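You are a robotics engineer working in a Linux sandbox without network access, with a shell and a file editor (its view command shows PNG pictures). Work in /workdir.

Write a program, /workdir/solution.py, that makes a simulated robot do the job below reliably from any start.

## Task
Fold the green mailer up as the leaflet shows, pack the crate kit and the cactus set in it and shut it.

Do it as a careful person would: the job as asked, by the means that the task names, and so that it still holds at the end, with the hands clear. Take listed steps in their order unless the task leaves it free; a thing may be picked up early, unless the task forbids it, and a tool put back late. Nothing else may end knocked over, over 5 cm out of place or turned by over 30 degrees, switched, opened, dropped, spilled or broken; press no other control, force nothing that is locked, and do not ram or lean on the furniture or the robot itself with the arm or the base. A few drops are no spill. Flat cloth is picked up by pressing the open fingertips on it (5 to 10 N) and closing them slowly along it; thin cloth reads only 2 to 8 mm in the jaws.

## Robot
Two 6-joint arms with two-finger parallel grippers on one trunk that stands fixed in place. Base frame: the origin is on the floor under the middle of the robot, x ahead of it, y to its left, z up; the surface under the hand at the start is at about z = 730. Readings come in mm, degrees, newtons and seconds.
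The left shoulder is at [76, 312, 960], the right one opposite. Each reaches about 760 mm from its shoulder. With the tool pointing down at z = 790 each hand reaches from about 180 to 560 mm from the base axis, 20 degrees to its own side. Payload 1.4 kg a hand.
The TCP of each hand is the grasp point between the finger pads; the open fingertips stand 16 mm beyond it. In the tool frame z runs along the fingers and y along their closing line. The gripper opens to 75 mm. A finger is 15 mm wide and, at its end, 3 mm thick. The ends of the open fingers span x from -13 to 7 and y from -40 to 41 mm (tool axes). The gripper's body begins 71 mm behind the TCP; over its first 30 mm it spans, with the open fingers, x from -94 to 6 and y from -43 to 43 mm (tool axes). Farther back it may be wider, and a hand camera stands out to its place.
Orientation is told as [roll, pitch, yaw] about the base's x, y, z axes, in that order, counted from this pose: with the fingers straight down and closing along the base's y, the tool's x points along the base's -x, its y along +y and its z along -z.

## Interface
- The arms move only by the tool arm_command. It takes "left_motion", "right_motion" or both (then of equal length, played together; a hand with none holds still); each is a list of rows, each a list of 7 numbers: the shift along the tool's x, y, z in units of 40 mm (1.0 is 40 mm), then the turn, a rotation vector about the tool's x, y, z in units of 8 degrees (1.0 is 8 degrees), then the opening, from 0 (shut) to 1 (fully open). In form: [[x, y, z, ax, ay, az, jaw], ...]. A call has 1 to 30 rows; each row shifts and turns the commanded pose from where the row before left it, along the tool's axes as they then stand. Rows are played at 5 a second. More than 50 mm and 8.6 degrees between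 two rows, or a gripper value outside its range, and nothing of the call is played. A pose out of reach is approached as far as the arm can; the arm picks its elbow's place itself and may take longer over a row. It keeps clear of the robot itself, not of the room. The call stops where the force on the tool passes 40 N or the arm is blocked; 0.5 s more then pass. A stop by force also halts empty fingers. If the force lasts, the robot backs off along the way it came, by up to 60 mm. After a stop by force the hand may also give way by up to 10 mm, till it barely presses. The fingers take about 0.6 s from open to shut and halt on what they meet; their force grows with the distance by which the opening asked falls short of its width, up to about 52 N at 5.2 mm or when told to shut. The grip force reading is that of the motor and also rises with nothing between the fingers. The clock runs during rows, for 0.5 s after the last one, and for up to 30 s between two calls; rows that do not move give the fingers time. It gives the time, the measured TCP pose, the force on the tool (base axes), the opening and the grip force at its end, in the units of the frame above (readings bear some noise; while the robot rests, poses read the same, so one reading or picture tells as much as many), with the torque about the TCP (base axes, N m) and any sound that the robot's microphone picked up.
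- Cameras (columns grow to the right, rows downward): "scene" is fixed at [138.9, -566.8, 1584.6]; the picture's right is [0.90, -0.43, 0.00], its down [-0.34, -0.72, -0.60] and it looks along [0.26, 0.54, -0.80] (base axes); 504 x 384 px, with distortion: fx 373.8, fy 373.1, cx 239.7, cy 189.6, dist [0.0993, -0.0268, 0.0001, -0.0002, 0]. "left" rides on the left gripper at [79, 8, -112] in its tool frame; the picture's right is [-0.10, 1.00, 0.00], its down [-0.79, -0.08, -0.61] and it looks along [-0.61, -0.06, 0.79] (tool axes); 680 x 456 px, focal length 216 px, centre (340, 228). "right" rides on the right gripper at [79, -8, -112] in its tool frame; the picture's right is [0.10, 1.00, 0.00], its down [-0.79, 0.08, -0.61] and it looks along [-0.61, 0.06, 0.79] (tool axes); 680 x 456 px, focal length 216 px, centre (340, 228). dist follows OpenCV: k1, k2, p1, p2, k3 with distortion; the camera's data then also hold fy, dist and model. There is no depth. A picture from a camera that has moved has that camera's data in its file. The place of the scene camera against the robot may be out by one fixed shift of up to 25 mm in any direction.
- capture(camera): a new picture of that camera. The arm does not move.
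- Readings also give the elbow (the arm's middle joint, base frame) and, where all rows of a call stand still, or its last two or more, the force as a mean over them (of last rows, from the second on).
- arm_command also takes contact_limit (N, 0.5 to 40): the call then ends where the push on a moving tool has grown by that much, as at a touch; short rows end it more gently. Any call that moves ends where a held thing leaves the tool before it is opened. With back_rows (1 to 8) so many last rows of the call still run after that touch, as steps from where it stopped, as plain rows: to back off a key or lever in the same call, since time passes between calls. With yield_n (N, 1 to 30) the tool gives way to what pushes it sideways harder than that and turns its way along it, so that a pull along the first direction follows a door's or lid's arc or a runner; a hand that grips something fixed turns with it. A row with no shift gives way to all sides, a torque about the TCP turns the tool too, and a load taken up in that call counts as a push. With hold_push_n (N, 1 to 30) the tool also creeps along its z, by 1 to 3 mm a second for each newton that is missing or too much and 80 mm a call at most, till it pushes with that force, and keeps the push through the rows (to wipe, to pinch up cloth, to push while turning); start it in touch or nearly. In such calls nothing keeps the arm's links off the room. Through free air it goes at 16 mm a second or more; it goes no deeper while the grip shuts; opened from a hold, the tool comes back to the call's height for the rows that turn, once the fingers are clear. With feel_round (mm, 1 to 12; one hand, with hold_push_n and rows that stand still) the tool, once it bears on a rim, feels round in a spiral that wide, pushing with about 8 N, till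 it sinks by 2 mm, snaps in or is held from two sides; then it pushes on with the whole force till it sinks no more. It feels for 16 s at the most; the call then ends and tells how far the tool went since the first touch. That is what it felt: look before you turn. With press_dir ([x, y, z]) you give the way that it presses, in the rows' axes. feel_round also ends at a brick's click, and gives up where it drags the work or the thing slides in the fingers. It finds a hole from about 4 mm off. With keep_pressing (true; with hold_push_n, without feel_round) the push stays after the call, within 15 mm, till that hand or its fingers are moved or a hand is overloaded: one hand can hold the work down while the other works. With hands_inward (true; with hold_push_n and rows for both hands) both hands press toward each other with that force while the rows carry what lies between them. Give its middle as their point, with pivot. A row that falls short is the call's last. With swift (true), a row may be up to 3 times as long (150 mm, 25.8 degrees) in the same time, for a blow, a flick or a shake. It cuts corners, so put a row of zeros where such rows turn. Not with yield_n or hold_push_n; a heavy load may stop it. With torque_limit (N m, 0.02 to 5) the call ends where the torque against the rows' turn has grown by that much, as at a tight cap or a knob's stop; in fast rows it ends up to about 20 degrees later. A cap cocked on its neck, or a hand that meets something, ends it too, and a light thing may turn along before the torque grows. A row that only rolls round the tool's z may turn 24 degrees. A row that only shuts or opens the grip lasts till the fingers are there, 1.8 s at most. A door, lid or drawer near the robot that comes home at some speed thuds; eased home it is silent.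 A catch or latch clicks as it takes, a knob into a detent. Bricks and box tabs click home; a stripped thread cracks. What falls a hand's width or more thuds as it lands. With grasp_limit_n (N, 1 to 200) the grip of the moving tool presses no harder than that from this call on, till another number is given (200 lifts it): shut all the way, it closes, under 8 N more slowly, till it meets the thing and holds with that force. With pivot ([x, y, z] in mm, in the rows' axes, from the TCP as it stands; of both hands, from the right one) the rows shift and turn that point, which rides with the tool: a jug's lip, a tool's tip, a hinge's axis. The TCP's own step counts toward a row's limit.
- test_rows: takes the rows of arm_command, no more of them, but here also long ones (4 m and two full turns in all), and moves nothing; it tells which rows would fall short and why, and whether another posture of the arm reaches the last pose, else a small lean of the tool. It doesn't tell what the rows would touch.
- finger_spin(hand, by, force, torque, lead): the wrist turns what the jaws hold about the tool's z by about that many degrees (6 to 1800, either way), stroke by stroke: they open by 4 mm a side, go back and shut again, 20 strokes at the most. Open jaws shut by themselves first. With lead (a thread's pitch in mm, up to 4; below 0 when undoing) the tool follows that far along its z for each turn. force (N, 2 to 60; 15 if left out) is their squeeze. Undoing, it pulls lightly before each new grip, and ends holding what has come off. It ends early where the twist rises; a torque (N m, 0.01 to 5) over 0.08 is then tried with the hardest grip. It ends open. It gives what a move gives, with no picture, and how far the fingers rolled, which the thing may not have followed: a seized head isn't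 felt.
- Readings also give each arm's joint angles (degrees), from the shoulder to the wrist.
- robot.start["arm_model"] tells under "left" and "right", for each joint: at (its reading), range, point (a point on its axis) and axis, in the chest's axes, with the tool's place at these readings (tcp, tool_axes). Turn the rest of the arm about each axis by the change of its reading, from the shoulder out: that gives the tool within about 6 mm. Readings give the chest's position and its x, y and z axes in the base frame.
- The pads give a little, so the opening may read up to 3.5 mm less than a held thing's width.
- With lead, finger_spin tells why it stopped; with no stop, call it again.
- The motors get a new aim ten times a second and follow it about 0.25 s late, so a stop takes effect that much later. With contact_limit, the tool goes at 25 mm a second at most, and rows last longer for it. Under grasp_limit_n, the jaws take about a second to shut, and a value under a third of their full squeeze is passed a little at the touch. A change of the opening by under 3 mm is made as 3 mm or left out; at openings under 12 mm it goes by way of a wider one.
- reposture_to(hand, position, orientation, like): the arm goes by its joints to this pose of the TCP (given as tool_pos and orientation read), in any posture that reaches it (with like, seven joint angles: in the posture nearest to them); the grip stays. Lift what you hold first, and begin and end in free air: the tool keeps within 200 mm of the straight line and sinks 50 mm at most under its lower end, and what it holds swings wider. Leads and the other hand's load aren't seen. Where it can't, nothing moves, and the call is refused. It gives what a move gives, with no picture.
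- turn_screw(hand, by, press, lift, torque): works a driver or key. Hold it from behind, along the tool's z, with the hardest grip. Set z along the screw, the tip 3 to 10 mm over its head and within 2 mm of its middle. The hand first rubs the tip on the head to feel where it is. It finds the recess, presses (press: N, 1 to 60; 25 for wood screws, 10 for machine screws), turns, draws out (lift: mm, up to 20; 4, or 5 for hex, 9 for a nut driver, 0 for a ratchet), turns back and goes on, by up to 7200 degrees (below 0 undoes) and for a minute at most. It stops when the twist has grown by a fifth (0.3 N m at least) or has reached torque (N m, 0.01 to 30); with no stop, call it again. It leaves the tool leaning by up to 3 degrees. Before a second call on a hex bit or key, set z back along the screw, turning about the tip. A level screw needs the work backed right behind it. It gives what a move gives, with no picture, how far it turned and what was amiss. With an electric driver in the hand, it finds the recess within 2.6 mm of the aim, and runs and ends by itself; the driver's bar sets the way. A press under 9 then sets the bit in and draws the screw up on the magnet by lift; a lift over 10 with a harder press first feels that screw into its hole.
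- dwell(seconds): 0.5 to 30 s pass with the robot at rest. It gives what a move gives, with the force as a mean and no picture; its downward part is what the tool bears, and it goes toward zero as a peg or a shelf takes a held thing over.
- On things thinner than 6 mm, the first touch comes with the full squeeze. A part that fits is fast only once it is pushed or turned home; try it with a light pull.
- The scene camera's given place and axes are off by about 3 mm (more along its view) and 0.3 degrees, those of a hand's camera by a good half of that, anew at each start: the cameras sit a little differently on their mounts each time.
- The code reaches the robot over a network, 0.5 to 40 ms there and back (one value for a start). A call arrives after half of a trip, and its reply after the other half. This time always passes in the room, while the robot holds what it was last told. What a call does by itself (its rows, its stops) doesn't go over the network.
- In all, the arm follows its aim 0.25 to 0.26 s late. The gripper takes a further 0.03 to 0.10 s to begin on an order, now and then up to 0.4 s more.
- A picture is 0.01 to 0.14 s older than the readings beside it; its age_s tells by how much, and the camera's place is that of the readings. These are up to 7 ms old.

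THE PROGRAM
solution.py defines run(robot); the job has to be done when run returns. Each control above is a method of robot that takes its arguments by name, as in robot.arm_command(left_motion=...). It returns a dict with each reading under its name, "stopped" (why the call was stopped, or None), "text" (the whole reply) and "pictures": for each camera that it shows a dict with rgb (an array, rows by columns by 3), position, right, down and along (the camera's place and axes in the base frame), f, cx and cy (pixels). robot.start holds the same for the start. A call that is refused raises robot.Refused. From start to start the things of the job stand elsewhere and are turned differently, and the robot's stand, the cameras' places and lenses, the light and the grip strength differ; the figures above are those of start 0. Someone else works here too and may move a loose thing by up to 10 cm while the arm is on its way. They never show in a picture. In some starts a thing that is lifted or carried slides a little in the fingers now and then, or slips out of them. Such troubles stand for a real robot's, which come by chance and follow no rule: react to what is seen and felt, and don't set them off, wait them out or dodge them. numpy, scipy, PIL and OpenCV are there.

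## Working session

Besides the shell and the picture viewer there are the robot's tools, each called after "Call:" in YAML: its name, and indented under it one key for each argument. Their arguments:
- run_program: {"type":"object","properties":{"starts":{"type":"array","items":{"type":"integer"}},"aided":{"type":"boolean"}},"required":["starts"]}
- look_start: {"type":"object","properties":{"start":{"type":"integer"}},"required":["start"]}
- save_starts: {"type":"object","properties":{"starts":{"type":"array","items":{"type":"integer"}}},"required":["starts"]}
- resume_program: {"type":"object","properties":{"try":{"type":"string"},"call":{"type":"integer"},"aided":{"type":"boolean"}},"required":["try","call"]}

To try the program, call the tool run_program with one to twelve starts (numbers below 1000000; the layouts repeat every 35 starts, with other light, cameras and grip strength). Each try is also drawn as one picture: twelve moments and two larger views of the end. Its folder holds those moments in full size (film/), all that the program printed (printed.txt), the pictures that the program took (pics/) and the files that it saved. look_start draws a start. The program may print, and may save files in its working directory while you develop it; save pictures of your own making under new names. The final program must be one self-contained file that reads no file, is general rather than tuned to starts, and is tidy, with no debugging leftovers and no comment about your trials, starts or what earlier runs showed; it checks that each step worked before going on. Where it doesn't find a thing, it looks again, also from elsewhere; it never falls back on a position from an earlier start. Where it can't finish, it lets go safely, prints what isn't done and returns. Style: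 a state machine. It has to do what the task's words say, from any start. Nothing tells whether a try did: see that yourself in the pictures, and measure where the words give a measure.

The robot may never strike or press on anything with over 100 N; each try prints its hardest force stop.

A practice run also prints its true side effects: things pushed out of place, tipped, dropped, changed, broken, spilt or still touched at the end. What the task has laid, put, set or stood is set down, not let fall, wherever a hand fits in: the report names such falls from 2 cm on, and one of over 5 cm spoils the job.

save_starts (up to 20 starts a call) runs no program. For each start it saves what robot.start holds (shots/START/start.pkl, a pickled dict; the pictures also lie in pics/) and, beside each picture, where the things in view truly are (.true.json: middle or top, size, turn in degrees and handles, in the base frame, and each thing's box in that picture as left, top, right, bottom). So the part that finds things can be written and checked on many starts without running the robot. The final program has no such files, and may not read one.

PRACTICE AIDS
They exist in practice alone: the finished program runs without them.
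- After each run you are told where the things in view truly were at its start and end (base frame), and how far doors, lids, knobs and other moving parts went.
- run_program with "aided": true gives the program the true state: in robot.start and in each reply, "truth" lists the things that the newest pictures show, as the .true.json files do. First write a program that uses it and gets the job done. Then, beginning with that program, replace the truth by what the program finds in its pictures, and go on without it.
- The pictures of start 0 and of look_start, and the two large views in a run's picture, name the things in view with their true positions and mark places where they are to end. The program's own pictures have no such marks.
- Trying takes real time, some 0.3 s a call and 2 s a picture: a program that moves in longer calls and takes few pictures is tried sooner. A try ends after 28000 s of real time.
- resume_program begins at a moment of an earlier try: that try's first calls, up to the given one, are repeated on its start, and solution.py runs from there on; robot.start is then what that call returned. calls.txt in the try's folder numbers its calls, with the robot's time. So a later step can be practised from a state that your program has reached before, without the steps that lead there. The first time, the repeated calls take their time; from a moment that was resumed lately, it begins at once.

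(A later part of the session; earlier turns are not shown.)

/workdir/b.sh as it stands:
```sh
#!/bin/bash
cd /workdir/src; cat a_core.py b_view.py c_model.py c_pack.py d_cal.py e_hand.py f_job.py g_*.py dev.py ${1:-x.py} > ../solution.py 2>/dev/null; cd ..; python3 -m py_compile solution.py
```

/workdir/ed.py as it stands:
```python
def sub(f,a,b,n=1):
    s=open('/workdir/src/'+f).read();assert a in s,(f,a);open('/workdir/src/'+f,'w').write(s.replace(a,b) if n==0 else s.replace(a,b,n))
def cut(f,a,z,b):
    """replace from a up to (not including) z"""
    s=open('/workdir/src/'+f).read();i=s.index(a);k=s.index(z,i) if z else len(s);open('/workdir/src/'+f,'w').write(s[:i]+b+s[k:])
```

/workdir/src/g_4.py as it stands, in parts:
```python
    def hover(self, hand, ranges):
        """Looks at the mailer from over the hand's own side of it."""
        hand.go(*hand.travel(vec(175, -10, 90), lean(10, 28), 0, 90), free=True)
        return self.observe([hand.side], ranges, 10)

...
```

```bash
cd /workdir && cat src/e_hand.py src/f_job.py src/g_1.py src/g_2.py
```

```text
# ---------------------------------------------------------------- a hand at work on the mailer
OPEN = 75.0
NO_PUSH = (0, 0, 0)


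def lean(pitch=0.0, roll=0.0, spin=0.0):
    """Tool axes in a hand's own box axes: the body leans to the front by pitch and outward by roll;
    spin takes the camera from the front to the outside."""
    return turn(EY, roll) @ turn(EX, pitch) @ turn(EZ, spin) @ tool_frame(-EZ, -EY)


def heel(R):
    """How far a fingertip's lowest corner lies under its middle."""
    return 6.0 * abs(R[2, 0]) + 3.0 * abs(R[2, 1])


def bear(R, force):
    """A push on the table that leans a little the way the fingers point, which the wrist bears more stiffly."""
    return force * vec(0.4 * R[0, 2], 0.4 * R[1, 2], -1)


class Hand:
    """Moves one arm in the mailer's axes, with u counted toward the arm's own side."""

    def __init__(self, rig, side, box):
        self.rig, self.side, self.box = rig, side, box
        self.arm = rig.arm[side]
        self.flip = vec(SIGN[side], 1, 1)
        self.R, self.gap = lean(), OPEN
        self.rest = vec(270, self.arm.sign * 380, 900)

    def to(self, spot=None, R=None, gap=None, push=None, finger=0, shut=False, **how):
        """A waypoint for the fingertips' middle, or for the outer (1) or inner (-1) finger's pad."""
        self.R = self.R if R is None else R
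        self.gap = self.gap if gap is None else gap
        way = Way(jaw=0.0 if shut else None if gap is None else min(1.0, gap / OPEN), **how)
        if spot is not None:
            way.tip = self.box.at(*(self.flip * (spot + self.R[:, 1] * finger * self.gap / 2)))
            way.R = self.box.R @ (self.flip[:, None] * self.R * vec(1, self.flip[0], 1))
        if push is not None:
            way.push = np.r_[self.box.toward(*(self.flip * push)), -self.flip[0] * finger * self.gap / 2]
        return way

    def on(self, name, u, v, off=0.0, angles=()):
        """A point `off` mm outside a panel's outer face, and the way into that face; u, v as on the flat blank."""
        R, p = Mailer((0, 0, 0), {**self.box.angle, **dict(angles)}).frames()[name]
        return self.flip * (R @ (self.flip * (u, v, -off)) + p - TABLE_Z * EZ), self.flip * R[:, 2]

    def go(self, *ways, **options):
        self.rig.go(self.side, *ways, **options)

    def where(self, finger=0):
        tip, R = self.arm.pose()
        return self.flip * self.box.local(tip - R[:, 1] * self.flip[0] * finger * self.arm.gap / 2)

    def axes(self):
        """The tool's true axes, in the hand's own box axes."""
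        return self.flip[:, None] * (self.box.R.T @ self.arm.pose()[1]) * vec(1, self.flip[0], 1)

    def trace(self, ways, step=2):
        """Follows waypoints under load, leaning harder where the tool stays behind."""
        arm = self.arm
        for k in range(0, len(ways), step):
            self.go(*ways[k:k + step])
            most = np.degrees(vec(3.0, 3.0, 3.0, 1.2, 1.0, 0.4) / GAIN)
            arm.trim = np.clip(arm.trim + 0.6 * (arm.q_aim - arm.q), -most, most)

    def follow(self, ways, within=5.0, tries=3):
        """Goes from waypoint to waypoint under load, each till it is reached; tells how far off the last one it is."""
        for way in ways:
            for _ in range(tries):
                self.trace([way])
                off = np.linalg.norm(self.arm.pose()[0] - way.tip)
                if off < within:
                    break
        return off

    def ease(self):
        """Stops pushing."""
        self.arm.trim = np.zeros(6)
        self.go(self.to(push=NO_PUSH, rows=2))

    def rise(self, height):
        """Stops pushing and goes straight up to this height, if it is lower."""
        self.arm.trim = np.zeros(6)
        tip = self.arm.aim()[0]
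        top = vec(*tip[:2], max(tip[2], TABLE_Z + height))
        return [Way(push=NO_PUSH, rows=2 if self.arm.push.any() else 1), Way(top, speed=15)]

    def back(self, distance):
        """A waypoint straight back along the fingers from where the hand is aimed."""
        tip, R = self.arm.aim()
        return Way(tip - distance * R[:, 2], speed=15)

    def travel(self, spot, R, gap, height, finger=0):
        """Waypoints up to a height, across, and to a place in free air."""
        over = self.to(vec(spot[0], spot[1], max(height, spot[2])), R, gap, finger=finger)
        over.joints = np.linalg.norm(over.tip - self.arm.aim()[0]) > 150
        return self.rise(height) + [over, self.to(spot, finger=finger, speed=15)]

    def press(self, u, v, R, gap, force, height=40):
        """Presses the card on the table."""
        w = CARD + heel(R)
        self.go(*self.travel(vec(u, v, w + 12), R, gap, height), self.to(vec(u, v, w), speed=5),
                self.to(push=bear(R, force), rows=3))

    def parked(self):
        return np.linalg.norm(self.arm.aim()[0] - self.rest) < 30

    def park(self, height=120):
        if not self.parked():
            self.go(*self.rise(height), Way(self.rest, DOWN, joints=True), free=True)

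    def peel(self, crease, way, length, R, top, press):
        """Raises a flat flap: one finger stands by its crease, the other pinches its edge, and the hand rolls."""
        way, inset = vec(*way, 0), 9.0
        axis, span = np.cross(way, EZ), length + inset
        foot = 1 if R[:, 1] @ way > 0 else -1
        pivot = vec(*crease, CARD + heel(R)) - inset * way
        level = turn(axis, -1 - np.degrees(CARD / span)) @ R
        push = bear(R, press) - 0.3 * press * way
        self.go(*self.travel(pivot + 6 * EZ, level, span + 6, 40, foot), free=True)
        self.rig.settle(self.side)
        self.go(self.to(pivot, finger=foot, speed=4), self.to(push=bear(R, press), finger=0.6 * foot, rows=3))
        self.go(self.to(pivot, gap=span, finger=foot, shut=True), self.to(push=push, finger=0.6 * foot, rows=6),
                grasp_limit_n=0.38 * press)
        rep("pinch %.1f" % self.rig.reply[self.side + "_grasp_force"], self, finger=foot)
        ways = []
        for angle in np.linspace(0, top, 7):
            chord = vec(inset + length * cos(angle), length * sin(angle))
            rolled = turn(axis, np.degrees(np.arctan2(*chord[::-1]))) @ level
            ways.append(self.to(pivot + EZ * 2 * sin(angle), rolled, np.hypot(*chord), push, foot, shut=True, speed=10))
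        self.go(*ways)
        rep("rolled", self, finger=foot)
        held = self.arm.gap > span - 16
        if held:
            self.rig.wait(4)
        self.go(self.to(push=bear(R, press), finger=foot, gap=min(OPEN, span + 8)), self.to(rows=3), self.to(push=NO_PUSH, rows=3),
                self.to(pivot + 45 * EZ, turn(axis, 0.5 * top) @ R, finger=foot, speed=15), grasp_limit_n=200)
        return held


# ---------------------------------------------------------------- the job
# Calibration views: shift from the blank's middle (ahead, to the own side, up), then roll, pitch and spin.
VIEWS = [(0, 110, 110, 0, -20, -60), (-20, 40, 60, 15, -20, -20), (0, -30, 70, -20, -25, 20),
         (20, 20, 110, 0, -5, 60), (70, 60, 60, 25, -25, 50), (-50, 130, 50, -25, 0, 0), (40, 120, 130, 20, -35, -40)]
MIDDLE = (0, 60, 0)
HOME = (402, 0, -90)  # where both hands reach all of the standing mailer
# A state of the job: what it does, the creases that it moves, the test that it worked, and how often it may be tried.
State = namedtuple("State", "name action ranges worked tries", defaults=(None, None, 4))


class Job:
    def __init__(self, robot):
        self.rig = Rig(robot)
        self.mishaps = (Trouble, robot.Refused)
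        self.box = Mailer((420, 0, 0))
        self.packs, self.flat_place = packs(), None
        self.locked, self.packed = set(), []
        self.set_down = None  # while something is held aloft: the hand, and the waypoints that put it down
        self.left, self.right = (Hand(self.rig, side, self.box) for side in HANDS)

    def pair(self, side):
        """The hand on that side, and the other one."""
        return (self.left, self.right) if side == "left" else (self.right, self.left)

    def find(self):
        homes = {hand.side: [Way(hand.rest, DOWN, jaw=0, joints=True)] for hand in (self.left, self.right)}
        self.rig.move(**homes, free=True)
        self.rig.scene_mend = None
        view = self.rig.look("scene")
        self.box.search([view], 250, 180)
        if self.box.fit([view]) < LIKELY:
            self.look_around()
        first = Mailer(self.box.place)
        self.calibrate()
        after, view = Mailer(first.place), View("scene", self.rig.picture("scene"), self.rig.arm)
        after.search([view], 120, 30)
        after.fit([view])
        note("stayed", first.place, after.place)
        if np.abs((after.place - first.place) * (1, 1, 3)).max() > 10:
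            raise Trouble("the blank moved while it was measured")
        self.flat_place = vec(np.clip(self.box.at(*MIDDLE)[0] - 60, 340, 395), 0, -90)

    def look_around(self):
        """Searches the whole table for the mailer with the hands' cameras."""
        for hand in (self.left, self.right):
            hand.go(*hand.rise(170), Way(vec(400, 170 * hand.arm.sign, 930), from_rpy(0, -10, 0), joints=True), free=True)
            view, seen = self.rig.look(hand.side), Mailer((420, 0, 0), self.box.angle)
            hand.park()
            seen.search([view], 250, 180)
            if seen.fit([view]) > LIKELY:
                self.box.place = seen.place
                return
        raise Trouble("the mailer is not in sight")

    def calibrate(self):
        shots, touches = [], []
        for hand in (self.left, self.right):
            arm, s = hand.arm, hand.arm.sign
            for dx, dy, dz, roll, pitch, spin in VIEWS:
                tip = np.maximum(self.box.at(0, 0, dz), (350, -999, 0)) + vec(dx, s * dy, 0)
                R = arm.reaching(tip, pitch, turn(EX, s * roll) @ turn(EZ, s * spin))
                if R is None:
                    continue
                hand.go(Way(tip, R, joints=True), free=True)
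                view, seen = self.rig.look(hand.side), Mailer(self.box.place)
                seen.search([view], 60, 12)
                matches = lock_on(view, seen)
                if matches:
                    shots.append((view, matches))
            self.box.place = calibrate(self.rig.arm, shots, touches, self.box.place)[0]
            for ahead, aside, spin in ((0, 40, -25), (-10, 110, 30)):
                spot = self.card_near(np.maximum(self.box.at(0, 0, 0), (350, -999, 0)) + vec(ahead, s * aside, 0))
                R = arm.reaching(spot + 30 * EZ, 0, turn(EZ, s * spin))
                if R is None:
                    continue
                hand.go(Way(spot + 30 * EZ, R, joints=True), Way(spot - 10 * EZ, speed=8))
                touches.append((hand.side, arm.q.copy(), arm.way.copy(), TABLE_Z + CARD + heel(R) - 0.25 * arm.force[2]))
                hand.go(Way(spot + 30 * EZ))
            hand.park(60)
        self.box.place, misfit = calibrate(self.rig.arm, shots, touches, self.box.place)
        note("calibrated", len(shots), misfit, self.box.place)
        view = self.rig.look("scene")
        R, p = view.R, view.p
        seen = Mailer(self.box.place)
        seen.search([view], 60, 6)
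        seen.fit([view])
        view.p = p + self.box.at(0, 0, 0) - seen.at(0, 0, 0)
        if lock_on(view, self.box, shift=15, tilt=1.5):
            self.rig.scene_mend = view.R @ R.T, view.p - p

    def card_near(self, point):
        """The nearest place that is well inside the flat blank."""
        u, v, _ = self.box.local(point)
        spots = [self.box.at(np.clip(u, -180, 180), np.clip(v, -25, 25), 0),
                 self.box.at(np.clip(u, -55, 55), np.clip(v, -80, 220), 0)]
        return min(spots, key=lambda p: np.linalg.norm(p - point))

    def observe(self, cameras, ranges=(), shift=10.0):
        """Takes pictures and finds the mailer's place and the creases named in `ranges`."""
        views = [self.rig.look(name) for name in cameras]
        note("before", views=views, job=self, quiet=True)
        share = self.box.locate(views, dict(ranges), shift, SURE if len(views) > 1 else LIKELY + 0.05)
        note("seen", "".join(c[0] for c in cameras), share, job=self, ranges=ranges)
        return share

    def stroke(self, strokes, gap, press, jaw_yaw=None):
        """Of several paths on the table, slides the fingertips along the one that a hand reaches best."""
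        choices = []
        for path in strokes:
            for hand in (self.left, self.right):
                for yaw in range(-45, 46, 45):
                    for pitch in (-30, -20, -10, 0, 10):
                        R = from_rpy(0, pitch, yaw)
                        margin = min(hand.arm.reach(p, R) for p in (path[0], path[-1]))
                        cost = 0.1 * abs(pitch) + 0.02 * abs(yaw) + 0.02 * abs(path[0][0] - 330) - 0.01 * hand.arm.sign * path[0][1]
                        choices.append((min(margin, 15) - cost, len(choices), hand, R, path))
        _, _, hand, R, path = max(choices)
        path = [p + EZ * heel(R) for p in path]
        (self.left if hand is self.right else self.right).park()
        push = np.r_[unit(path[-1] - path[0])[:2] * 0.35 * press, -press]
        hand.go(*hand.rise(40), Way(path[0] + 40 * EZ, R, jaw=gap / OPEN, joints=True), Way(path[0], speed=10),
                Way(push=(0, 0, -press), rows=3), *[Way(p, push=push, speed=8) for p in path[1:]], Way(rows=1))
        here = np.r_[hand.arm.pose()[0][:2], path[-1][2]]
        hand.go(Way(here, push=(0, 0, -0.7 * press), rows=2), Way(push=NO_PUSH, rows=2), Way(here + 110 * EZ, speed=20), free=True)
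        return hand

    def drag(self, shift):
        """Drags the blank under two fingertips, which slip a little."""
        shift = np.r_[shift, 0] * min(1.1, 90 / np.linalg.norm(shift))
        first = self.box.at(0, 10, CARD) - shift / 4
        hand = self.stroke([[first, first + shift]], 70, 12)
        self.box.place = self.box.place + shift * 0.75
        return hand

    def swing(self, spin):
        """Turns the blank by pushing the long edge of a side wall."""
        box, strokes, s = self.box, [], np.sign(spin)
        for end in (-1, 1):
            centre, spot = box.at(-80 * end, 45, 0), box.at(182 * end, -51 * end * s, 0)
            strokes.append([centre + turn(EZ, t) @ (spot - centre) for t in np.linspace(-2.5 * s, spin, 5)])
        hand = self.stroke(strokes, 0, 4)
        box.place = box.place + vec(0, 0, spin)
        return hand

    def bring(self, goal, slack=1):
        """Slides the flat blank to a place, turning it about its middle."""
        for _ in range(30):
            spin = wrap(goal[2] - self.box.place[2])
            shift = (Mailer(goal).at(*MIDDLE) - self.box.at(*MIDDLE))[:2]
            if np.linalg.norm(shift) > (30 if abs(spin) > 3 * slack else 12 * slack):
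                hand = self.drag(shift)
            elif abs(spin) > 3 * slack:
                hand = self.swing(np.clip(spin, -24, 24))
            else:
                return
            view = self.rig.look(hand.side)
            self.box.search([view], 48, 12)
            share = self.box.fit([view])
            note("moved", share, views=[view], job=self)
            if share < SURE:
                raise Trouble("the blank is not where it was slid to")
        raise Trouble("the blank does not slide into place")

    def fold_front(self):
        if self.box.angle["front"] < 20:
            self.bring(self.flat_place, 2)
        if self.box.angle["front"] < 11:
            self.peel_front()
        self.flip_front()

    def peel_front(self):
        actor, R = self.right, lean(0, 25, 90)
        self.left.park()
        actor.go(*actor.travel(vec(60, -80, 50), R, OPEN, 60), free=True)
        self.observe(["right"])
        actor.peel((58, -HALF_V), (0, -1), FRONT_V - HALF_V, R, 48, 19)
        self.box.angle["front"] = 14
        self.observe(["right"], {"front": (0, 40)})
        if self.box.angle["front"] < 9:
            raise Trouble("the front wall does not lift")

    def flip_front(self):
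        actor, holder, box = self.right, self.left, self.box
        R = lean(8, 28, 90)
        holder.press(60, 24, lean(3), OPEN, 24, 75)

        def contact(angle):
            out, over = vec(0, -cos(angle), sin(angle)), vec(0, sin(angle), cos(angle))
            hinge = vec(60, -HALF_V, CARD / 2)
            if angle < 80:
                spot = hinge + 57.5 * out - 15 * EZ + vec(0, 2, 0)
                spot[2] = max(spot[2], heel(R) + 0.5)
            else:
                spot = hinge + 43 * out - 1.5 * over - EZ * heel(R) * cos(angle)
            return spot, 3.6 * over - out * np.interp(angle, (30, 60), (5, 0))

        first = box.angle["front"]
        spot, push = contact(first)
        actor.go(*actor.travel(spot + vec(0, -7, 0), R, OPEN, 45 + 0.5 * first, -1), actor.to(spot, finger=-1, speed=4),
                 actor.to(push=vec(0, 5, 0), finger=-1, rows=2))
        rep("at edge", actor, holder, finger=-1)
        angles = [t for t in (25, 35, 45, 55, 65, 80, 95, 110, 125, 140, 150, 166) if t > first]
        actor.go(*[actor.to(spot, R, push=push, finger=-1, speed=8) for spot, push in map(contact, angles)])
        self.rig.wait(15)
        rep("held", actor, holder, finger=-1)
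        box.angle["front"] = 85
        actor.go(*[actor.to(contact(t)[0], push=NO_PUSH, finger=-1, speed=12) for t in (140, 120, 100, 80)],
                 actor.to(vec(60, -75, 60), finger=-1))
        holder.park()
        actor.park()

    @staticmethod
    def check_grip(hand, name, least=0.8, most=6.0):
        if not least < hand.arm.gap < most:
            raise Trouble("the fingers missed the " + name)

    def wall_grip(self, hand, u, tip=0.0, shift=(0, 0, 0), **how):
        """A waypoint for fingers on both faces of the front wall, which leans out by `tip` more than at rest."""
        slant = 90 - self.box.angle["front"] + tip
        return hand.to(vec(u, -HALF_V - 28 * sin(slant), CARD / 2 + 28 * cos(slant)) + shift,
                       turn(EX, slant) @ lean(0, 22, 90), **how)

    def take_wall(self, hand, u):
        hand.go(*hand.travel(vec(u + 15, -HALF_V - 5, 72), lean(4, 22, 90), 40, 75), self.wall_grip(hand, u, speed=10), free=True)
        self.rig.settle(hand.side, within=1.5)
        hand.go(hand.to(gap=0, rows=4), grasp_limit_n=200)
        rep("took", hand)
        self.check_grip(hand, "front wall")

    def fold_back(self):
        self.raise_back()
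        self.set_back()

    def raise_back(self):
        actor, holder, box = self.right, self.left, self.box

        def fork(rise, angle, u=72, shift=(0, 0, 0), **how):
            out, share = vec(0, cos(angle), sin(angle)), angle / 90
            hinge = vec(u, -HALF_V, CARD / 2) + 2 * HALF_V * vec(0, cos(rise), sin(rise))
            return actor.to(hinge + 115 * out + shift, tool_frame(-vec(1, -0.2 + 0.1 * share, 0.12 + 0.22 * share), -out), **how)

        up, R, first = vec(0, -15, 70), lean(30), box.angle["back"] + box.angle["lid"] / 2
        actor.park()
        if first < 28:
            self.take_wall(holder, 25)
            box.place = self.flat_place.copy()
            self.set_down = holder, [self.wall_grip(holder, 25, speed=10)]
            holder.go(self.wall_grip(holder, 25, 0, (0, 0, 15), speed=8), self.wall_grip(holder, 25, 29, up, speed=10))
            actor.go(*actor.rise(110), fork(0, first, 175, up + vec(0, -20, 14), gap=OPEN, joints=True), fork(0, first, 72, up, speed=15))
            actor.go(actor.to(gap=0, rows=4), grasp_limit_n=200)
            self.check_grip(actor, "lid")
            self.rig.move(left=[self.wall_grip(holder, 25, 17, rows=8)], right=[fork(16, 16 + first, rows=8)])
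            self.set_down = actor, [fork(0, 22, speed=10)]
            holder.go(holder.to(gap=36, rows=3), self.wall_grip(holder, 40, 17, (0, -10, 45), speed=12),
                      holder.to(vec(20, -25, 80), R, OPEN, speed=15), holder.to(vec(20, -3, 24), speed=12))
            self.rig.move(left=[holder.to(vec(20, -3, CARD + heel(R)), rows=6), holder.to(push=bear(R, 18), rows=3)],
                          right=[fork(0, 31, push=(0, -0.8, 1.4), rows=6), actor.to(rows=3)])
            self.set_down = None
        else:
            holder.press(20, -3, R, OPEN, 18, 85)
            actor.go(*actor.rise(110), fork(0, first, 175, (0, 0, 14), gap=OPEN, joints=True), fork(0, first, speed=15))
        actor.go(*[fork(0, t, shift=5 * vec(0, -sin(t), cos(t)), gap=20, push=1.8 * vec(0, -sin(t), cos(t)), speed=10)
                   for t in (45, 60, 75, 88) if t > min(first, 80)])
        actor.go(actor.to(gap=0, rows=4))
        rep("up", actor, holder)
        self.check_grip(actor, "lid")
        far = np.linalg.norm(actor.where()[1:] - (HALF_V, CARD / 2))
        box.angle["back"] = 75
        self.rig.move(left=[holder.to(push=NO_PUSH, rows=3), holder.to(vec(30, -25, 85), speed=12), holder.to(vec(90, -40, 200), speed=25)],
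                      right=[actor.to(push=NO_PUSH, rows=3)])
        actor.go(actor.to(actor.where() + vec(0, -5, 25), push=NO_PUSH, speed=10))
        out = -actor.axes()[:, 0]
        spot = (actor.where() + (140 - far) * unit(out * (0, 1, 1))) * (0, 1, 1) + 15 * EX
        self.take_lid(holder, spot, np.degrees(np.arctan2(out[2], out[1])))
        actor.go(actor.to(gap=45, push=NO_PUSH, rows=3), actor.back(90))
        actor.park()

    def take_lid(self, hand, spot, angle):
        """Grips the standing lid from above, over the tuck flap."""
        R = turn(EX, angle - 90) @ lean(0, 34, 90)
        hand.go(*hand.travel(spot - 90 * R[:, 2], R, OPEN, 200), hand.to(spot, speed=15), free=True)
        hand.go(hand.to(gap=0, rows=4))
        rep("lid", hand)
        self.check_grip(hand, "lid")

    def set_back(self, top=144):
        """Tips the gripped lid over the base, which bears on the table, until the back crease has set."""
        hand, box = self.left, self.box

        def tipped(rise, wall, load, **how):
            lid = wall + 7 * load
            spot = vec(15, -HALF_V, CARD / 2) + sum(r * vec(0, cos(t), sin(t)) for r, t in ((97, rise), (58, wall), (82, lid)))
            return hand.to(spot, turn(EX, lid - 90) @ lean(0, 34, 90), push=(0, 0, -2.5 * load), **how)

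        box.place = vec(*HOME)
        self.set_down = hand, [tipped(1, 86, 0, speed=10)]
        hand.go(tipped(45, 98, 0, speed=10), tipped(60, 120, 0, speed=10))
        for rise, wall in ((40, 124), (20, 128), (0, 132), (0, top)):
            hand.go(tipped(rise, wall, 1, speed=8))
        self.rig.wait(15)
        rep("held", hand)
        box.angle["back"] = 85
        hand.go(tipped(0, 120, 0.6, speed=10), tipped(1, 100, 0.3, speed=10), tipped(1, 86, 0, speed=10))
        self.set_down = None
        hand.go(hand.to(gap=50, rows=3), hand.back(85))
        hand.park()
```

```bash
cd /workdir && cat src/g_3.py src/g_4.py src/g_5.py
```

```text
    def let_go(self, hand):
        hand.go(hand.to(gap=40, push=NO_PUSH, rows=3), hand.back(55))
        hand.park(100)

    def lid_grip(self, hand, wall, lift=0.0, tip=0.0, **how):
        """A waypoint for fingers on both faces of the standing lid, with the back wall at this angle."""
        spot = hand.on("lid", 25, LID_V + 84, -CARD / 2, {"back": wall})[0]
        return hand.to(spot + lift * EZ, turn(EX, wall + tip + self.box.angle["lid"] - 90) @ lean(0, 42, 90), **how)

    def hold_lid(self, hand, wall=86):
        """Takes the standing lid from above and stands the back wall nearly upright on the table."""
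        R = turn(EX, 6) @ lean(0, 42, 90)
        spot = hand.on("lid", 25, LID_V + 84, -CARD / 2)[0] + 8 * EY
        hand.go(*hand.travel(spot - 85 * R[:, 2], R, OPEN, 200), hand.to(spot, speed=15), free=True)
        hand.go(self.lid_grip(hand, wall, speed=8), hand.to(gap=0, rows=6), hand.to(push=(0, 0, -4), rows=3), grasp_limit_n=200)
        self.box.angle["back"] = wall
        rep("lid", hand)
        self.check_grip(hand, "lid")

    def leave_lid(self, hand):
        R = turn(EX, 6) @ lean(0, 42, 90)
        hand.go(hand.to(push=NO_PUSH, rows=2), hand.to(gap=OPEN, rows=3), hand.to(hand.where() - 85 * R[:, 2] + 8 * EY, R, speed=15))
        hand.park()

    def fold_ear(self, side, end):
        actor, holder = self.pair(side)
        name = "%s %s ear" % (side, end)
        if end == "back":
            self.hold_lid(holder)
        else:
            self.take_wall(holder, 38)
            holder.go(holder.to(push=(0, 0, -6), rows=2))
        self.hover(actor, {"back": (65, 95), "lid": (-15, 25)})
        self.push_ear(actor, name)
        actor.park()
        (self.leave_lid if end == "back" else self.let_go)(holder)

    def push_ear(self, hand, name):
        """Pushes an ear round its crease with the shut fingers, and holds it until the crease has set."""
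        back = "back" in name
        top = 157 if back else 144

        def contact(angle, load=0.0, shift=(0, 0, 0), **how):
            spot, inward = hand.on(name, EAR_U + 34, 60 if back else -67, 5, {name: angle})
            R = turn(EZ, np.interp(angle, (0, 90, 150), (10, -25, -46))) @ lean(0, 52) if back else lean(0, 44, 90)
            spot[2] = 16 if back else 19
            return hand.to(spot + shift, R, 0, load * inward, **how)

        first = self.box.angle[name] - 25
        away = vec(55, 5, 30) if back else vec(20, -5, 55)
        hand.go(*hand.rise(70), contact(first, shift=away, speed=20), contact(first, speed=12))
        for t in (*np.arange(first + 35, top - 10, 25), top):
            if hand.follow([contact(t, 1.5, speed=8)], 6, 2) > 12:
                break
        else:
            self.rig.wait(12)
        rep("%.0f" % t, hand)
        self.box.angle[name] = 0.6 * t
        hand.ease()
        hand.go(*[contact(a, speed=10) for a in np.linspace(t - 25, min(t - 30, 70), 3)],
                contact(min(t - 30, 70), shift=(40, 0, 35), speed=15))

    def hover(self, hand, ranges):
        """Looks at the mailer from over the hand's own side of it."""
        hand.go(*hand.travel(vec(175, -10, 90), lean(10, 28), 0, 90), free=True)
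        return self.observe([hand.side], ranges, 10)

    def roll_side(self, side):
        """Lifts the side panel, rolls it over the ears and pinches it till its tab is in the slot."""
        actor, holder = self.pair(side)
        outer, top, inner = (side + part for part in (" outer", " top", " inner"))

        def under(angle, reach=108, shift=(0, 0, 0), **how):
            spot = actor.on(outer, HALF_U + reach, -3, 5, {outer: angle})[0]
            return actor.to(spot + shift, lean(28, np.interp(angle, (30, 90), (50, 40))), 0, **how)

        def over(angle, **how):
            roll = np.interp(angle, (0, 60, 90, 120, 150), (40, 27, 25, 19, 10))
            spot, inward = actor.on(inner, INNER_U + 42, -3, np.interp(angle, (60, 130), (4, 0)),
                                    {outer: 90, top: min(angle, 90), inner: max(0, angle - 90)})
            gap = max(0.0, (np.interp(angle, (0, 45, 90, 130), (80, 94, 93, 87)) - spot[0]) / cos(roll))
            return actor.to(spot, lean(28, roll), gap, inward * np.interp(angle, (90, 140), (1.5, 0)), finger=-1, **how)

        first = dict(self.box.angle)
        self.hold_lid(holder, 85)
        self.hover(actor, {"back": (60, 95), "lid": (-15, 25)})
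        if first[outer] < 22:
            actor.go(under(0, 150, (0, 0, 50), speed=20), free=True)
            self.set_down = holder, [self.lid_grip(holder, 85, speed=8)]
            holder.go(self.lid_grip(holder, 86, 54, 3, push=NO_PUSH, speed=8))
            self.rig.settle(holder.side, within=2)
            actor.go(under(0, 145, (0, 0, 20), speed=12), under(0, 108, (0, 0, 18), speed=10), under(0, 108, (0, 0, 46), speed=8))
            self.rig.move(**{side: [under(30, rows=8)], holder.side: [self.lid_grip(holder, 82, 8, rows=8)]})
            self.rig.settle(holder.side, within=2)
            self.set_down = None
        holder.go(self.lid_grip(holder, 84 if self.locked else 77, push=(0, 0, -4), rows=4))
        if first[top] + first[inner] < 45:
            if first[outer] >= 22:
                actor.go(under(first[outer] - 12, 150, speed=15), under(first[outer] - 12, speed=10))
            actor.go(*[under(t, speed=12) for t in (45, 60, 75, 88) if t > min(first[outer], 80)])
            self.box.angle.update({outer: 80, top: first[top] + 7, inner: first[inner] + 7, "back": 80})
            angles = (15, 40, 65, 90, 110, 130, 146)
        else:
            actor.go(*[actor.to(vec(u, -3, w), lean(28, 45), OPEN, finger=1, speed=12) for u, w in ((165, 40), (135, 26), (92, 40))])
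            self.box.angle.update({outer: 80, "back": 80})
            angles = (90, 110, 130, 146)
        rep("up", actor, holder)
        self.observe([side], {outer: (0, 95), "back": (65, 95)}, 6)
        if self.box.angle[outer] < 60:
            raise Trouble("the %s wall did not rise" % side)
        holder.go(self.lid_grip(holder, 87, push=(0, -1.5, -4), speed=4))
        actor.go(*[over(t, speed=8) for t in angles])
        self.box.angle.update({outer: 60, top: 45, inner: 40})
        rep("over", actor, finger=-1)
        self.leave_lid(holder)
        if not self.lock_tab(actor):
            raise Trouble("the %s tab is not in its slot" % side)
        self.box.angle.update({name: 89.5 for name in (outer, side + " front ear", side + " back ear", "front", "back")})
        self.box.angle.update({top: 84, inner: 96})
        self.locked.add(side)
        actor.park()

    def lock_tab(self, hand):
        """Pinches the doubled wall, its tab riding over the base, then rocks the hand to drive the tab down."""
        def pinch(w, roll, gap, **how):
            return hand.to(vec(75, -3, w), lean(28, roll), gap, finger=-1, shut=True, **how)

        heard = len(self.rig.sounds)
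        for attempt in range(3):
            hand.go(hand.to(vec(53, -3, 18), lean(28, -7 - 3 * attempt), 37, NO_PUSH, finger=-1, speed=4))
            hand.go(pinch(20, -7 - 3 * attempt, 15, rows=8), pinch(20, 0, 10, rows=4), grasp_limit_n=25)
            rep("shut", hand, finger=-1)
            if hand.arm.gap < 13:
                hand.go(hand.to(push=(0, 0, -14 - 3 * attempt), rows=3), pinch(18, -16 - 3 * attempt, 20, rows=8), pinch(18, 0, 10, rows=6))
                rep("rocked", hand, finger=-1)
            clicked = any("click" in sound for sound in self.rig.sounds[heard:])
            if clicked:
                break
        hand.go(hand.to(push=NO_PUSH, rows=2), hand.to(gap=30, rows=3), hand.to(vec(80, -25, 75), lean(28, 15), 36, speed=12),
                grasp_limit_n=200)
        return clicked

    def spot(self, pack, hand, centre, span, level=TABLE_Z):
        """Tells whether the hand's camera shows the pack near a place."""
        view = self.rig.look(hand.side)
        found = pack.find(view, centre, span, level)
        note("pack", pack.name[:4], np.round(pack.scores[:2], 2).tolist(), pack.place, self.rig.robot.truth.get(pack.name, {}).get("centre"), self.rig.robot.truth.get(pack.name, {}).get("yaw"), views=[view], job=None)
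        return found

    def seek(self, pack):
        """Searches the table from both sides for a pack; gives the hand on its side, or None."""
        for x, pitch in ((450, -18), (330, -5)):
            for hand in self.pair(pack.side):
                s = hand.arm.sign
                hand.go(*hand.rise(120), Way(vec(x, 230 * s, 900), from_rpy(0, pitch, 0), jaw=1, joints=True), free=True)
                found = self.spot(pack, hand, (x + 80, 170 * s), 240)
                pack.side = hand.side if not found else "left" if pack.place[1] > self.box.place[1] else "right"
                if not found or pack.side != hand.side:
                    hand.park()
                if found:
                    return self.pair(pack.side)[0]
        return None

    def grip_for(self, pack, hand, spot=None):
        """The tool axes with which the hand best takes the pack by two sides, or holds it over a spot; or None."""
        tool = hand.flip[:, None] * lean(0, PACK_ROLL, 90) * vec(1, hand.flip[0], 1)
        if spot is not None:
            return turn(EZ, -90 + 30 * hand.arm.sign) @ tool
        tools = [turn(EZ, pack.place[2] + yaw) @ tool for yaw in range(0, 360, 180 if pack.half[0] > 30 else 90)]
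        margins = [min(hand.arm.reach(pack.at(z=z), R) for z in (5, 90)) for R in tools]
        return tools[np.argmax(margins)] if max(margins) > 10 else None

    def pull_near(self, pack, hand):
        """Drags a pack toward the hand's shoulder, under the fingertips."""
        first = pack.at(z=TALL)
        way = vec(400, 240 * hand.arm.sign, first[2]) - first
        last = first + way * min(1.0, 130 / np.linalg.norm(way))
        R, press = hand.arm.reaching(first + 45 * EZ, -10), 6.0
        if R is None:
            raise Trouble("the %s lies out of reach" % pack.name)
        up = heel(R) * EZ
        hand.go(*hand.rise(70), Way(first + 45 * EZ, R, jaw=0.4, joints=True), Way(first + up, speed=8), Way(push=(0, 0, -press), rows=3),
                Way(last + up, push=(*unit(way)[:2] * 0.35 * press, -press), speed=10), Way(rows=2))
        rep("pulled", hand)
        here = np.r_[hand.arm.pose()[0][:2], (last + up)[2]]
        hand.go(Way(here, push=NO_PUSH, rows=3), Way(here + 80 * EZ, jaw=1, speed=15), free=True)
        pack.place[:2] = here[:2]
        return self.spot(pack, hand, here, 90)

    def take(self, pack):
        """Picks a pack up from the table; gives the hand that holds it."""
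        hand, seen = None, False
        for _ in range(8):
            hand = hand if seen else self.seek(pack)
            if hand is None:
                raise Trouble("the %s is not in sight" % pack.name)
            R, expected = self.grip_for(pack, hand), pack.at()
            if R is None:
                seen = self.pull_near(pack, hand)
                continue
            hand.go(*hand.rise(90), Way(pack.at(z=90), R, jaw=1, joints=True), Way(pack.at(z=50), speed=15), free=True)
            seen = self.spot(pack, hand, expected, 60)
            R = self.grip_for(pack, hand)
            if not seen or R is None or np.linalg.norm(pack.at() - expected) > 25:
                continue
            width = 2 * pack.half[int(abs(R[:, 1] @ (pack.at(1) - pack.at())) < 0.7)]
            hand.go(Way(pack.at(z=28), R, speed=8), free=True)
            self.rig.settle(hand.side, within=1.5)
            hand.go(Way(pack.at(z=7), R, speed=6), Way(jaw=0, rows=7), grasp_limit_n=25)
            rep("gripped", hand)
            if abs(hand.arm.gap - width) < 5:
                self.set_down = hand, [Way(pack.at(z=90), R, joints=True), Way(pack.at(z=7), speed=8)]
                hand.go(Way(pack.at(z=90), speed=10), free=True, carrying=True)
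                return hand
            hand.go(Way(jaw=1, rows=3), *hand.rise(90))
            seen = False
        raise Trouble("the %s cannot be picked up" % pack.name)

    def clear_way(self):
        """Sets packs that lie where the mailer will be worked on farther back."""
        for pack in self.packs:
            hand = self.seek(pack)
            if hand is None:
                raise Trouble("the %s is not in sight" % pack.name)
            x, y, _ = pack.place
            spots = [vec(ahead, np.sign(y) * aside, TABLE_Z) for ahead in (525, 545) for aside in np.linspace(max(abs(y), 180), 175, 4)]
            spots = [p for p in spots if not self.box.covers(p, 58)]
            if x < 500 and abs(y) < 290 and spots:
                hand = self.take(pack)
                R = self.grip_for(pack, hand, spots[0])
                hand.go(Way(spots[0] + 60 * EZ, R, speed=15), free=True, carrying=True)
                self.rig.settle(hand.side, within=1.5)
                hand.go(Way(spots[0] + 6 * EZ, speed=6), Way(rows=2), Way(jaw=1, rows=4), Way(spots[0] + 70 * EZ, speed=12), grasp_limit_n=200)
                self.set_down = None
            hand.park()

    def stow(self, pack):
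        """Sets a pack down in the middle of the box."""
        hand, level = self.take(pack), CARD + TALL * len(self.packed)
        R, width = lean(11, PACK_ROLL, 90), hand.arm.gap
        hand.go(hand.to(vec(250, -20, 95), R, joints=True), hand.to(vec(120, -100, 100), speed=20), free=True, carrying=True)
        if self.observe([hand.side], {"lid": (-15, 25)}) < LIKELY:
            raise Trouble("the mailer is not in sight")
        if abs(hand.arm.gap - width) > 5:
            raise Trouble("the %s slipped from the fingers" % pack.name)
        self.set_down = None
        hand.go(hand.to(vec(0, -5, 85), speed=15), free=True, carrying=True)
        self.rig.settle(hand.side, within=1.5)
        rep("over", hand)
        hand.go(hand.to(vec(0, 0, level + 30), speed=8), hand.to(vec(0, 1, level + 15), speed=5), hand.to(rows=2))
        rep("down", hand)
        hand.go(hand.to(gap=width + 6, rows=4), hand.to(vec(12, -2, 70), speed=10), hand.to(vec(30, -12, 100), gap=OPEN, speed=12),
                grasp_limit_n=200, free=True)
        found = self.spot(pack, hand, self.box.at(0, 0, 0), 45, TABLE_Z + level)
        hand.park()
        if not found and self.seek(pack):
            raise Trouble("the %s is not in the mailer" % pack.name)
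        self.packed.append(pack)
```

```bash
cd /workdir && cat src/g_6.py src/g_7.py
```

```text
    def clamp(self, hand, name, spot, R, thick, press):
        """Comes in along the fingers, shuts them on the card and presses the mailer on the table."""
        hand.go(*hand.travel(spot - 65 * R[:, 2], R, 40, 90), free=True)
        self.rig.settle(hand.side, within=2)
        hand.go(hand.to(spot, speed=10), hand.to(gap=0, rows=6), hand.to(push=(0, 0, -press), rows=3), grasp_limit_n=200)
        rep("clamp", hand)
        self.check_grip(hand, name, *thick)

    def fold_on_lid(self, actor, name, u, v, R, away, top, backing, give):
        """Folds a flap of the standing lid: the front finger pushes it round, as hard as it takes, until the other
        finger is behind the lid; then the two pinch it till the crease has set. The hand that holds the mailer
        pushes back with the share `backing` of the force."""
        holder, panel = self.pair(actor.side)[1], PANELS[name]
        behind = actor.on("lid", 0, LID_V + 50)[0][1]

        def contact(angle, load=0.0, pull=0.0, shift=(0, 0, 0), **how):
            spot, inward = actor.on(name, u, v, np.interp(angle, (0, 90, 130), (6, 3, 1)), {name: angle})
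            outward = actor.on(name, u, v, 0, {name: angle - 90})[1]
            spot = spot - EY * give * np.interp(angle, (10, 35, 65, 105), (0, 1, 0.8, 0.1)) * (load > 0.9)
            gap = max(0.0, behind + np.interp(angle, (40, 100, 135), (0, 7, 0)) - spot[1])
            return actor.to(spot + shift, R, gap, load * inward + pull * outward, finger=-1, **how), spot, inward, outward

        def play(way):
            back = Way(push=vec(*(-backing * way.push[:2]), holder.arm.push[2]), rows=2)
            self.rig.move(**{actor.side: [way], holder.side: [back]})

        first = min(self.box.angle[name], 85)
        actor.go(*actor.rise(90), contact(first - 22, shift=away, joints=True)[0], contact(first - 22, speed=15)[0], free=True)
        self.rig.settle(actor.side, within=2)
        load, pull = 1.5, 0.0
        for angle in np.linspace(first + 8, min(top, 112), max(2, int((120 - first) / 14))):
            for _ in range(6):
                way, spot, inward, outward = contact(angle, load, pull, speed=6)
                play(way)
                lag = spot - actor.where(-1)
                load = np.clip(load + np.clip(0.25 * lag @ inward, -2, 2), 1, 14)
                pull = np.clip(pull + 0.2 * lag @ outward, -0.5 * load, 0.5 * load)
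                if lag @ inward < 4:
                    break
            self.box.angle[name] = angle
            rep("%.0f %.1fN %.1f" % (angle, load, pull), actor, holder, finger=-1)
            if lag @ inward > 10:
                break
        else:
            if top > 112:
                for angle, share in ((128, 0.7), (143, 0.35), (top, 0.2)):
                    play(contact(angle, share * load, 2.0, speed=4)[0])
                    rep("%.0f" % angle, actor, holder, finger=-1)
                self.rig.wait(15)
        self.box.angle[name] = 0.6 * angle
        for share, left in ((0.85, 0.2), (0.72, 0.2), (0.58, 0.05), (0.42, 0)):
            play(contact(share * angle, left * load, speed=6)[0])
        actor.go(contact(0.42 * angle, shift=away, speed=15)[0])

    def fold_tuck(self):
        actor, holder, box = self.right, self.left, self.box
        self.hover(holder, {"lid": (-15, 25), "tuck": (-15, 110)})
        self.clamp(holder, "lid", holder.on("lid", 56, LID_V + 34, -CARD / 2)[0],
                   turn(EX, box.angle["back"] + box.angle["lid"] - 90) @ lean(0, 66, 90), (0.8, 6), 5)
        self.fold_on_lid(actor, "tuck", -8, TUCK_V + 38, lean(6, 35, 90), vec(120, 0, 30), 100, 0.8, 0)
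        actor.park(150)
        holder.go(holder.to(gap=30, push=NO_PUSH, rows=4), holder.back(65))
        holder.park()

    def fold_wing(self, side):
        actor, holder = self.pair(side)
        name = side + " wing"
        self.hover(holder, {"lid": (-15, 25)})
        self.clamp(holder, "side wall", vec(79.5, -20, 47), lean(38), (5, 14), 7)
        self.hover(actor, {name: (-15, 120)})
        actor.go(actor.to(vec(190, 20, 110), lean(0, 66, 90), joints=True))
        self.fold_on_lid(actor, name, WING_U + 31, LID_V + 40, lean(0, 68, 90), vec(70, 0, 15), 156, 0.3, 12)
        actor.park()
        holder.go(holder.to(gap=36, push=NO_PUSH, rows=4), holder.back(65))
        holder.park()

    def shut_lid(self):
        """Bears on the tuck till the lid leans, bends the tuck between two fingers, puts it in behind the front wall
        and presses the lid home."""
        hand = self.right

        def straddle(lid, tuck, shift=(0, 0, 0), **how):
            angles = {"lid": lid, "tuck": tuck}
            front = hand.on("tuck", 0, TUCK_V + 38, np.interp(lid + tuck, (110, 160), (3, 0.5)), angles)[0]
            back, inward = hand.on("lid", 0, TUCK_V - 36, np.interp(tuck, (95, 120), (7, 0)), angles)
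            span = back - front
            pitch = max(np.degrees(np.arctan2(span[2], span[1])), np.interp(lid, (0, 25), (6, 2)))
            gap = span @ inward / (vec(0, cos(pitch), sin(pitch)) @ inward)
            return hand.to(front + shift, turn(EX, pitch) @ lean(0, 32, 90), min(OPEN, gap), finger=-1, **how)

        def pressing(lid, gap, press, **how):
            spot = hand.on("lid", 0, TUCK_V - 34, 2, {"lid": lid})[0]
            return hand.to(spot, turn(EX, 12) @ lean(0, 32, 90), gap, (0, 0, -press), 1, **how)

        self.hover(hand, {"tuck": (30, 125), "lid": (-15, 60)})
        first, tuck = self.box.angle["lid"], self.box.angle["tuck"]
        hand.go(*hand.rise(150), straddle(first, tuck, (110, 0, 25), joints=True), straddle(first, tuck, (0, 0, 14), speed=15), free=True)
        self.rig.settle(hand.side, within=2)
        hand.go(straddle(first + 2, tuck + 4, speed=5), *[straddle(max(lid, first + 5), t, push=(0, 0, -press), speed=5)
                                                          for lid, t, press in ((10, 82, 2.5), (15, 100, 3.5), (19, 113, 3.5), (26, 120, 4))])
        rep("bent", hand, finger=-1)
        for lid in (36, 46, 55, 64):
            hand.follow([straddle(max(lid, first + 5), 121, push=(0, -0.5, np.interp(lid, (36, 55), (-4, -2.5))), speed=6)], 5, 2)
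            rep("%.0f" % lid, hand, finger=-1)
        hand.go(pressing(68, 46, 4, speed=8), pressing(70, 66, 4, rows=2))
        rep("opened", hand, finger=1)
        hand.follow([pressing(lid, 66, 4, speed=4) for lid in (80, 92)], 4, 2)
        rep("home", hand, finger=1)
        self.rig.wait(25)
        self.box.angle.update({"lid": 90, "tuck": 90, "left wing": 90, "right wing": 90})
        hand.go(hand.to(gap=OPEN, push=NO_PUSH, rows=2), *hand.rise(170), hand.to(vec(150, -10, 170)))
        hand.park()

    def recentre(self):
        """Takes the standing mailer by its front wall and puts it back where it is worked on, if it has strayed."""
        off = self.box.place - HOME
        if abs(off[0] - 2) < 17 and abs(off[1]) < 18 and abs(wrap(off[2])) < 7:
            return
        hand = self.left if off[1] > 0 else self.right
        self.hover(hand, {"front": (65, 95)})
        self.take_wall(hand, 15)
        self.box.place = vec(*HOME)
        hand.go(self.wall_grip(hand, 15, 0, (0, 0, 1), speed=6), free=True)
        self.rig.settle(hand.side, within=1.5)
        self.let_go(hand)
        self.survey({})

    def survey(self, ranges):
        """With the hands away: finds the mailer and the creases named in `ranges`, from elsewhere if need be."""
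        if self.observe(["left", "right", "scene"], ranges) < LIKELY:
            self.look_around()
            if self.observe(["left", "right", "scene"], ranges) < LIKELY:
                raise Trouble("the mailer is not in sight")

    def stand_clear(self):
        """Sets down and lets go of whatever is held, and takes both hands away."""
        def attempt(move):
            try:
                move()
            except self.mishaps:
                pass

        for hand in (self.left, self.right):
            hand.arm.sync()
        if self.set_down:
            attempt(lambda: self.set_down[0].go(*self.set_down[1]))
            self.set_down = None
        busy = [hand for hand in (self.left, self.right) if not hand.parked()]
        for hand in busy:
            attempt(lambda: hand.go(Way(jaw=min(1.0, (hand.arm.gap + 32) / OPEN), rows=5), grasp_limit_n=200))
        for hand in busy:
            for _ in range(3):
                attempt(lambda: hand.go(hand.back(28)))
            attempt(lambda: hand.go(*hand.rise(130)))
            attempt(lambda: hand.park(0))

    def states(self):
        def folded(name, least):
            return lambda: self.box.angle[name] > least

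        walls, lid = {"back": (60, 95), "front": (60, 95)}, {"lid": (-15, 25)}
        states = [State("find the blank", self.find), State("clear the way", self.clear_way),
                  State("slide the blank into place", lambda: self.bring(self.flat_place), {}),
                  State("fold the front wall", self.fold_front, {"front": (0, 105)}, folded("front", 72), 7),
                  State("fold the back wall", self.fold_back, {"back": (-5, 105), "front": (50, 95), "lid": (-10, 30)}, folded("back", 70))]
        for side, end in (("right", "back"), ("left", "back"), ("left", "front"), ("right", "front")):
            name = "%s %s ear" % (side, end)
            states.append(State("fold the " + name, partial(self.fold_ear, side, end), {**walls, name: (-10, 115)}, folded(name, 76)))
        for side in ("right", "left"):
            ranges = {side + " outer": (0, 95), side + " top": (0, 95), side + " inner": (0, 100)}
            states.append(State("roll the %s side" % side, partial(self.roll_side, side), ranges, lambda side=side: side in self.locked))
        for pack in self.packs:
            states.append(State("pack the " + pack.name, partial(self.stow, pack), {}, lambda pack=pack: pack in self.packed, 5))
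        states.append(State("fold the tuck", self.fold_tuck, {"tuck": (-15, 125), **lid}, folded("tuck", 30)))
        for side in ("right", "left"):
            name = side + " wing"
            states.append(State("fold the " + name, partial(self.fold_wing, side), {name: (-15, 120), **lid}, folded(name, 84)))
        return states + [State("shut the lid", self.shut_lid, {"lid": (0, 94), "tuck": (20, 125)}, folded("lid", 82))]

    def pass_through(self, state):
        """Acts, looks, and acts again until the state's work is seen to be done; gives what went wrong, or None."""
        trouble, lost = None, False
        for attempt in range(state.tries):
            try:
                if lost:
                    self.survey(state.ranges)
                    if state.worked and state.worked():
                        return None
                if self.box.angle["back"] > 70:
                    self.recentre()
                state.action()
                if state.worked is None:
                    return None
                self.survey({k: span for k, span in state.ranges.items() if k.split()[0] not in self.locked or "wing" in k})
                if state.worked():
                    return None
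                trouble, lost = "the card does not stay folded", False
            except self.mishaps as mishap:
                trouble, lost = str(mishap), state.ranges is not None
                mishap_note(mishap)
                self.stand_clear()
            save("r%d" % self.rig.robot.n, self, "RETRY " + trouble)
        return trouble

    def work(self, first=0, last=99):
        states = self.states()
        for number, state in list(enumerate(states))[first:last]:
            save("s%d" % number, self, state.name)
            trouble = self.pass_through(state)
            if trouble:
                print("Not done: %s (%s)." % ("; ".join(s.name for s in states[number:]), trouble))
                log("GAVE UP")
                return
        save("end", self, "END")
        print("The mailer is packed and shut.")
```

```bash
cd /workdir && python3 - <<'E'
from ed import *
sub('g_3.py','self.hover(actor, {"back": (65, 95), "lid": (-15, 25)})','self.hover(actor, {"back": (65, 95)})')
sub('g_4.py','self.hover(actor, {"back": (60, 95), "lid": (-15, 25)})','self.hover(actor, {"back": (60, 95)})')
E
./b.sh && nproc && df -h /workdir | tail -1
```

```text
2
/dev/vda        252G  2.8G   79G   4% /
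```

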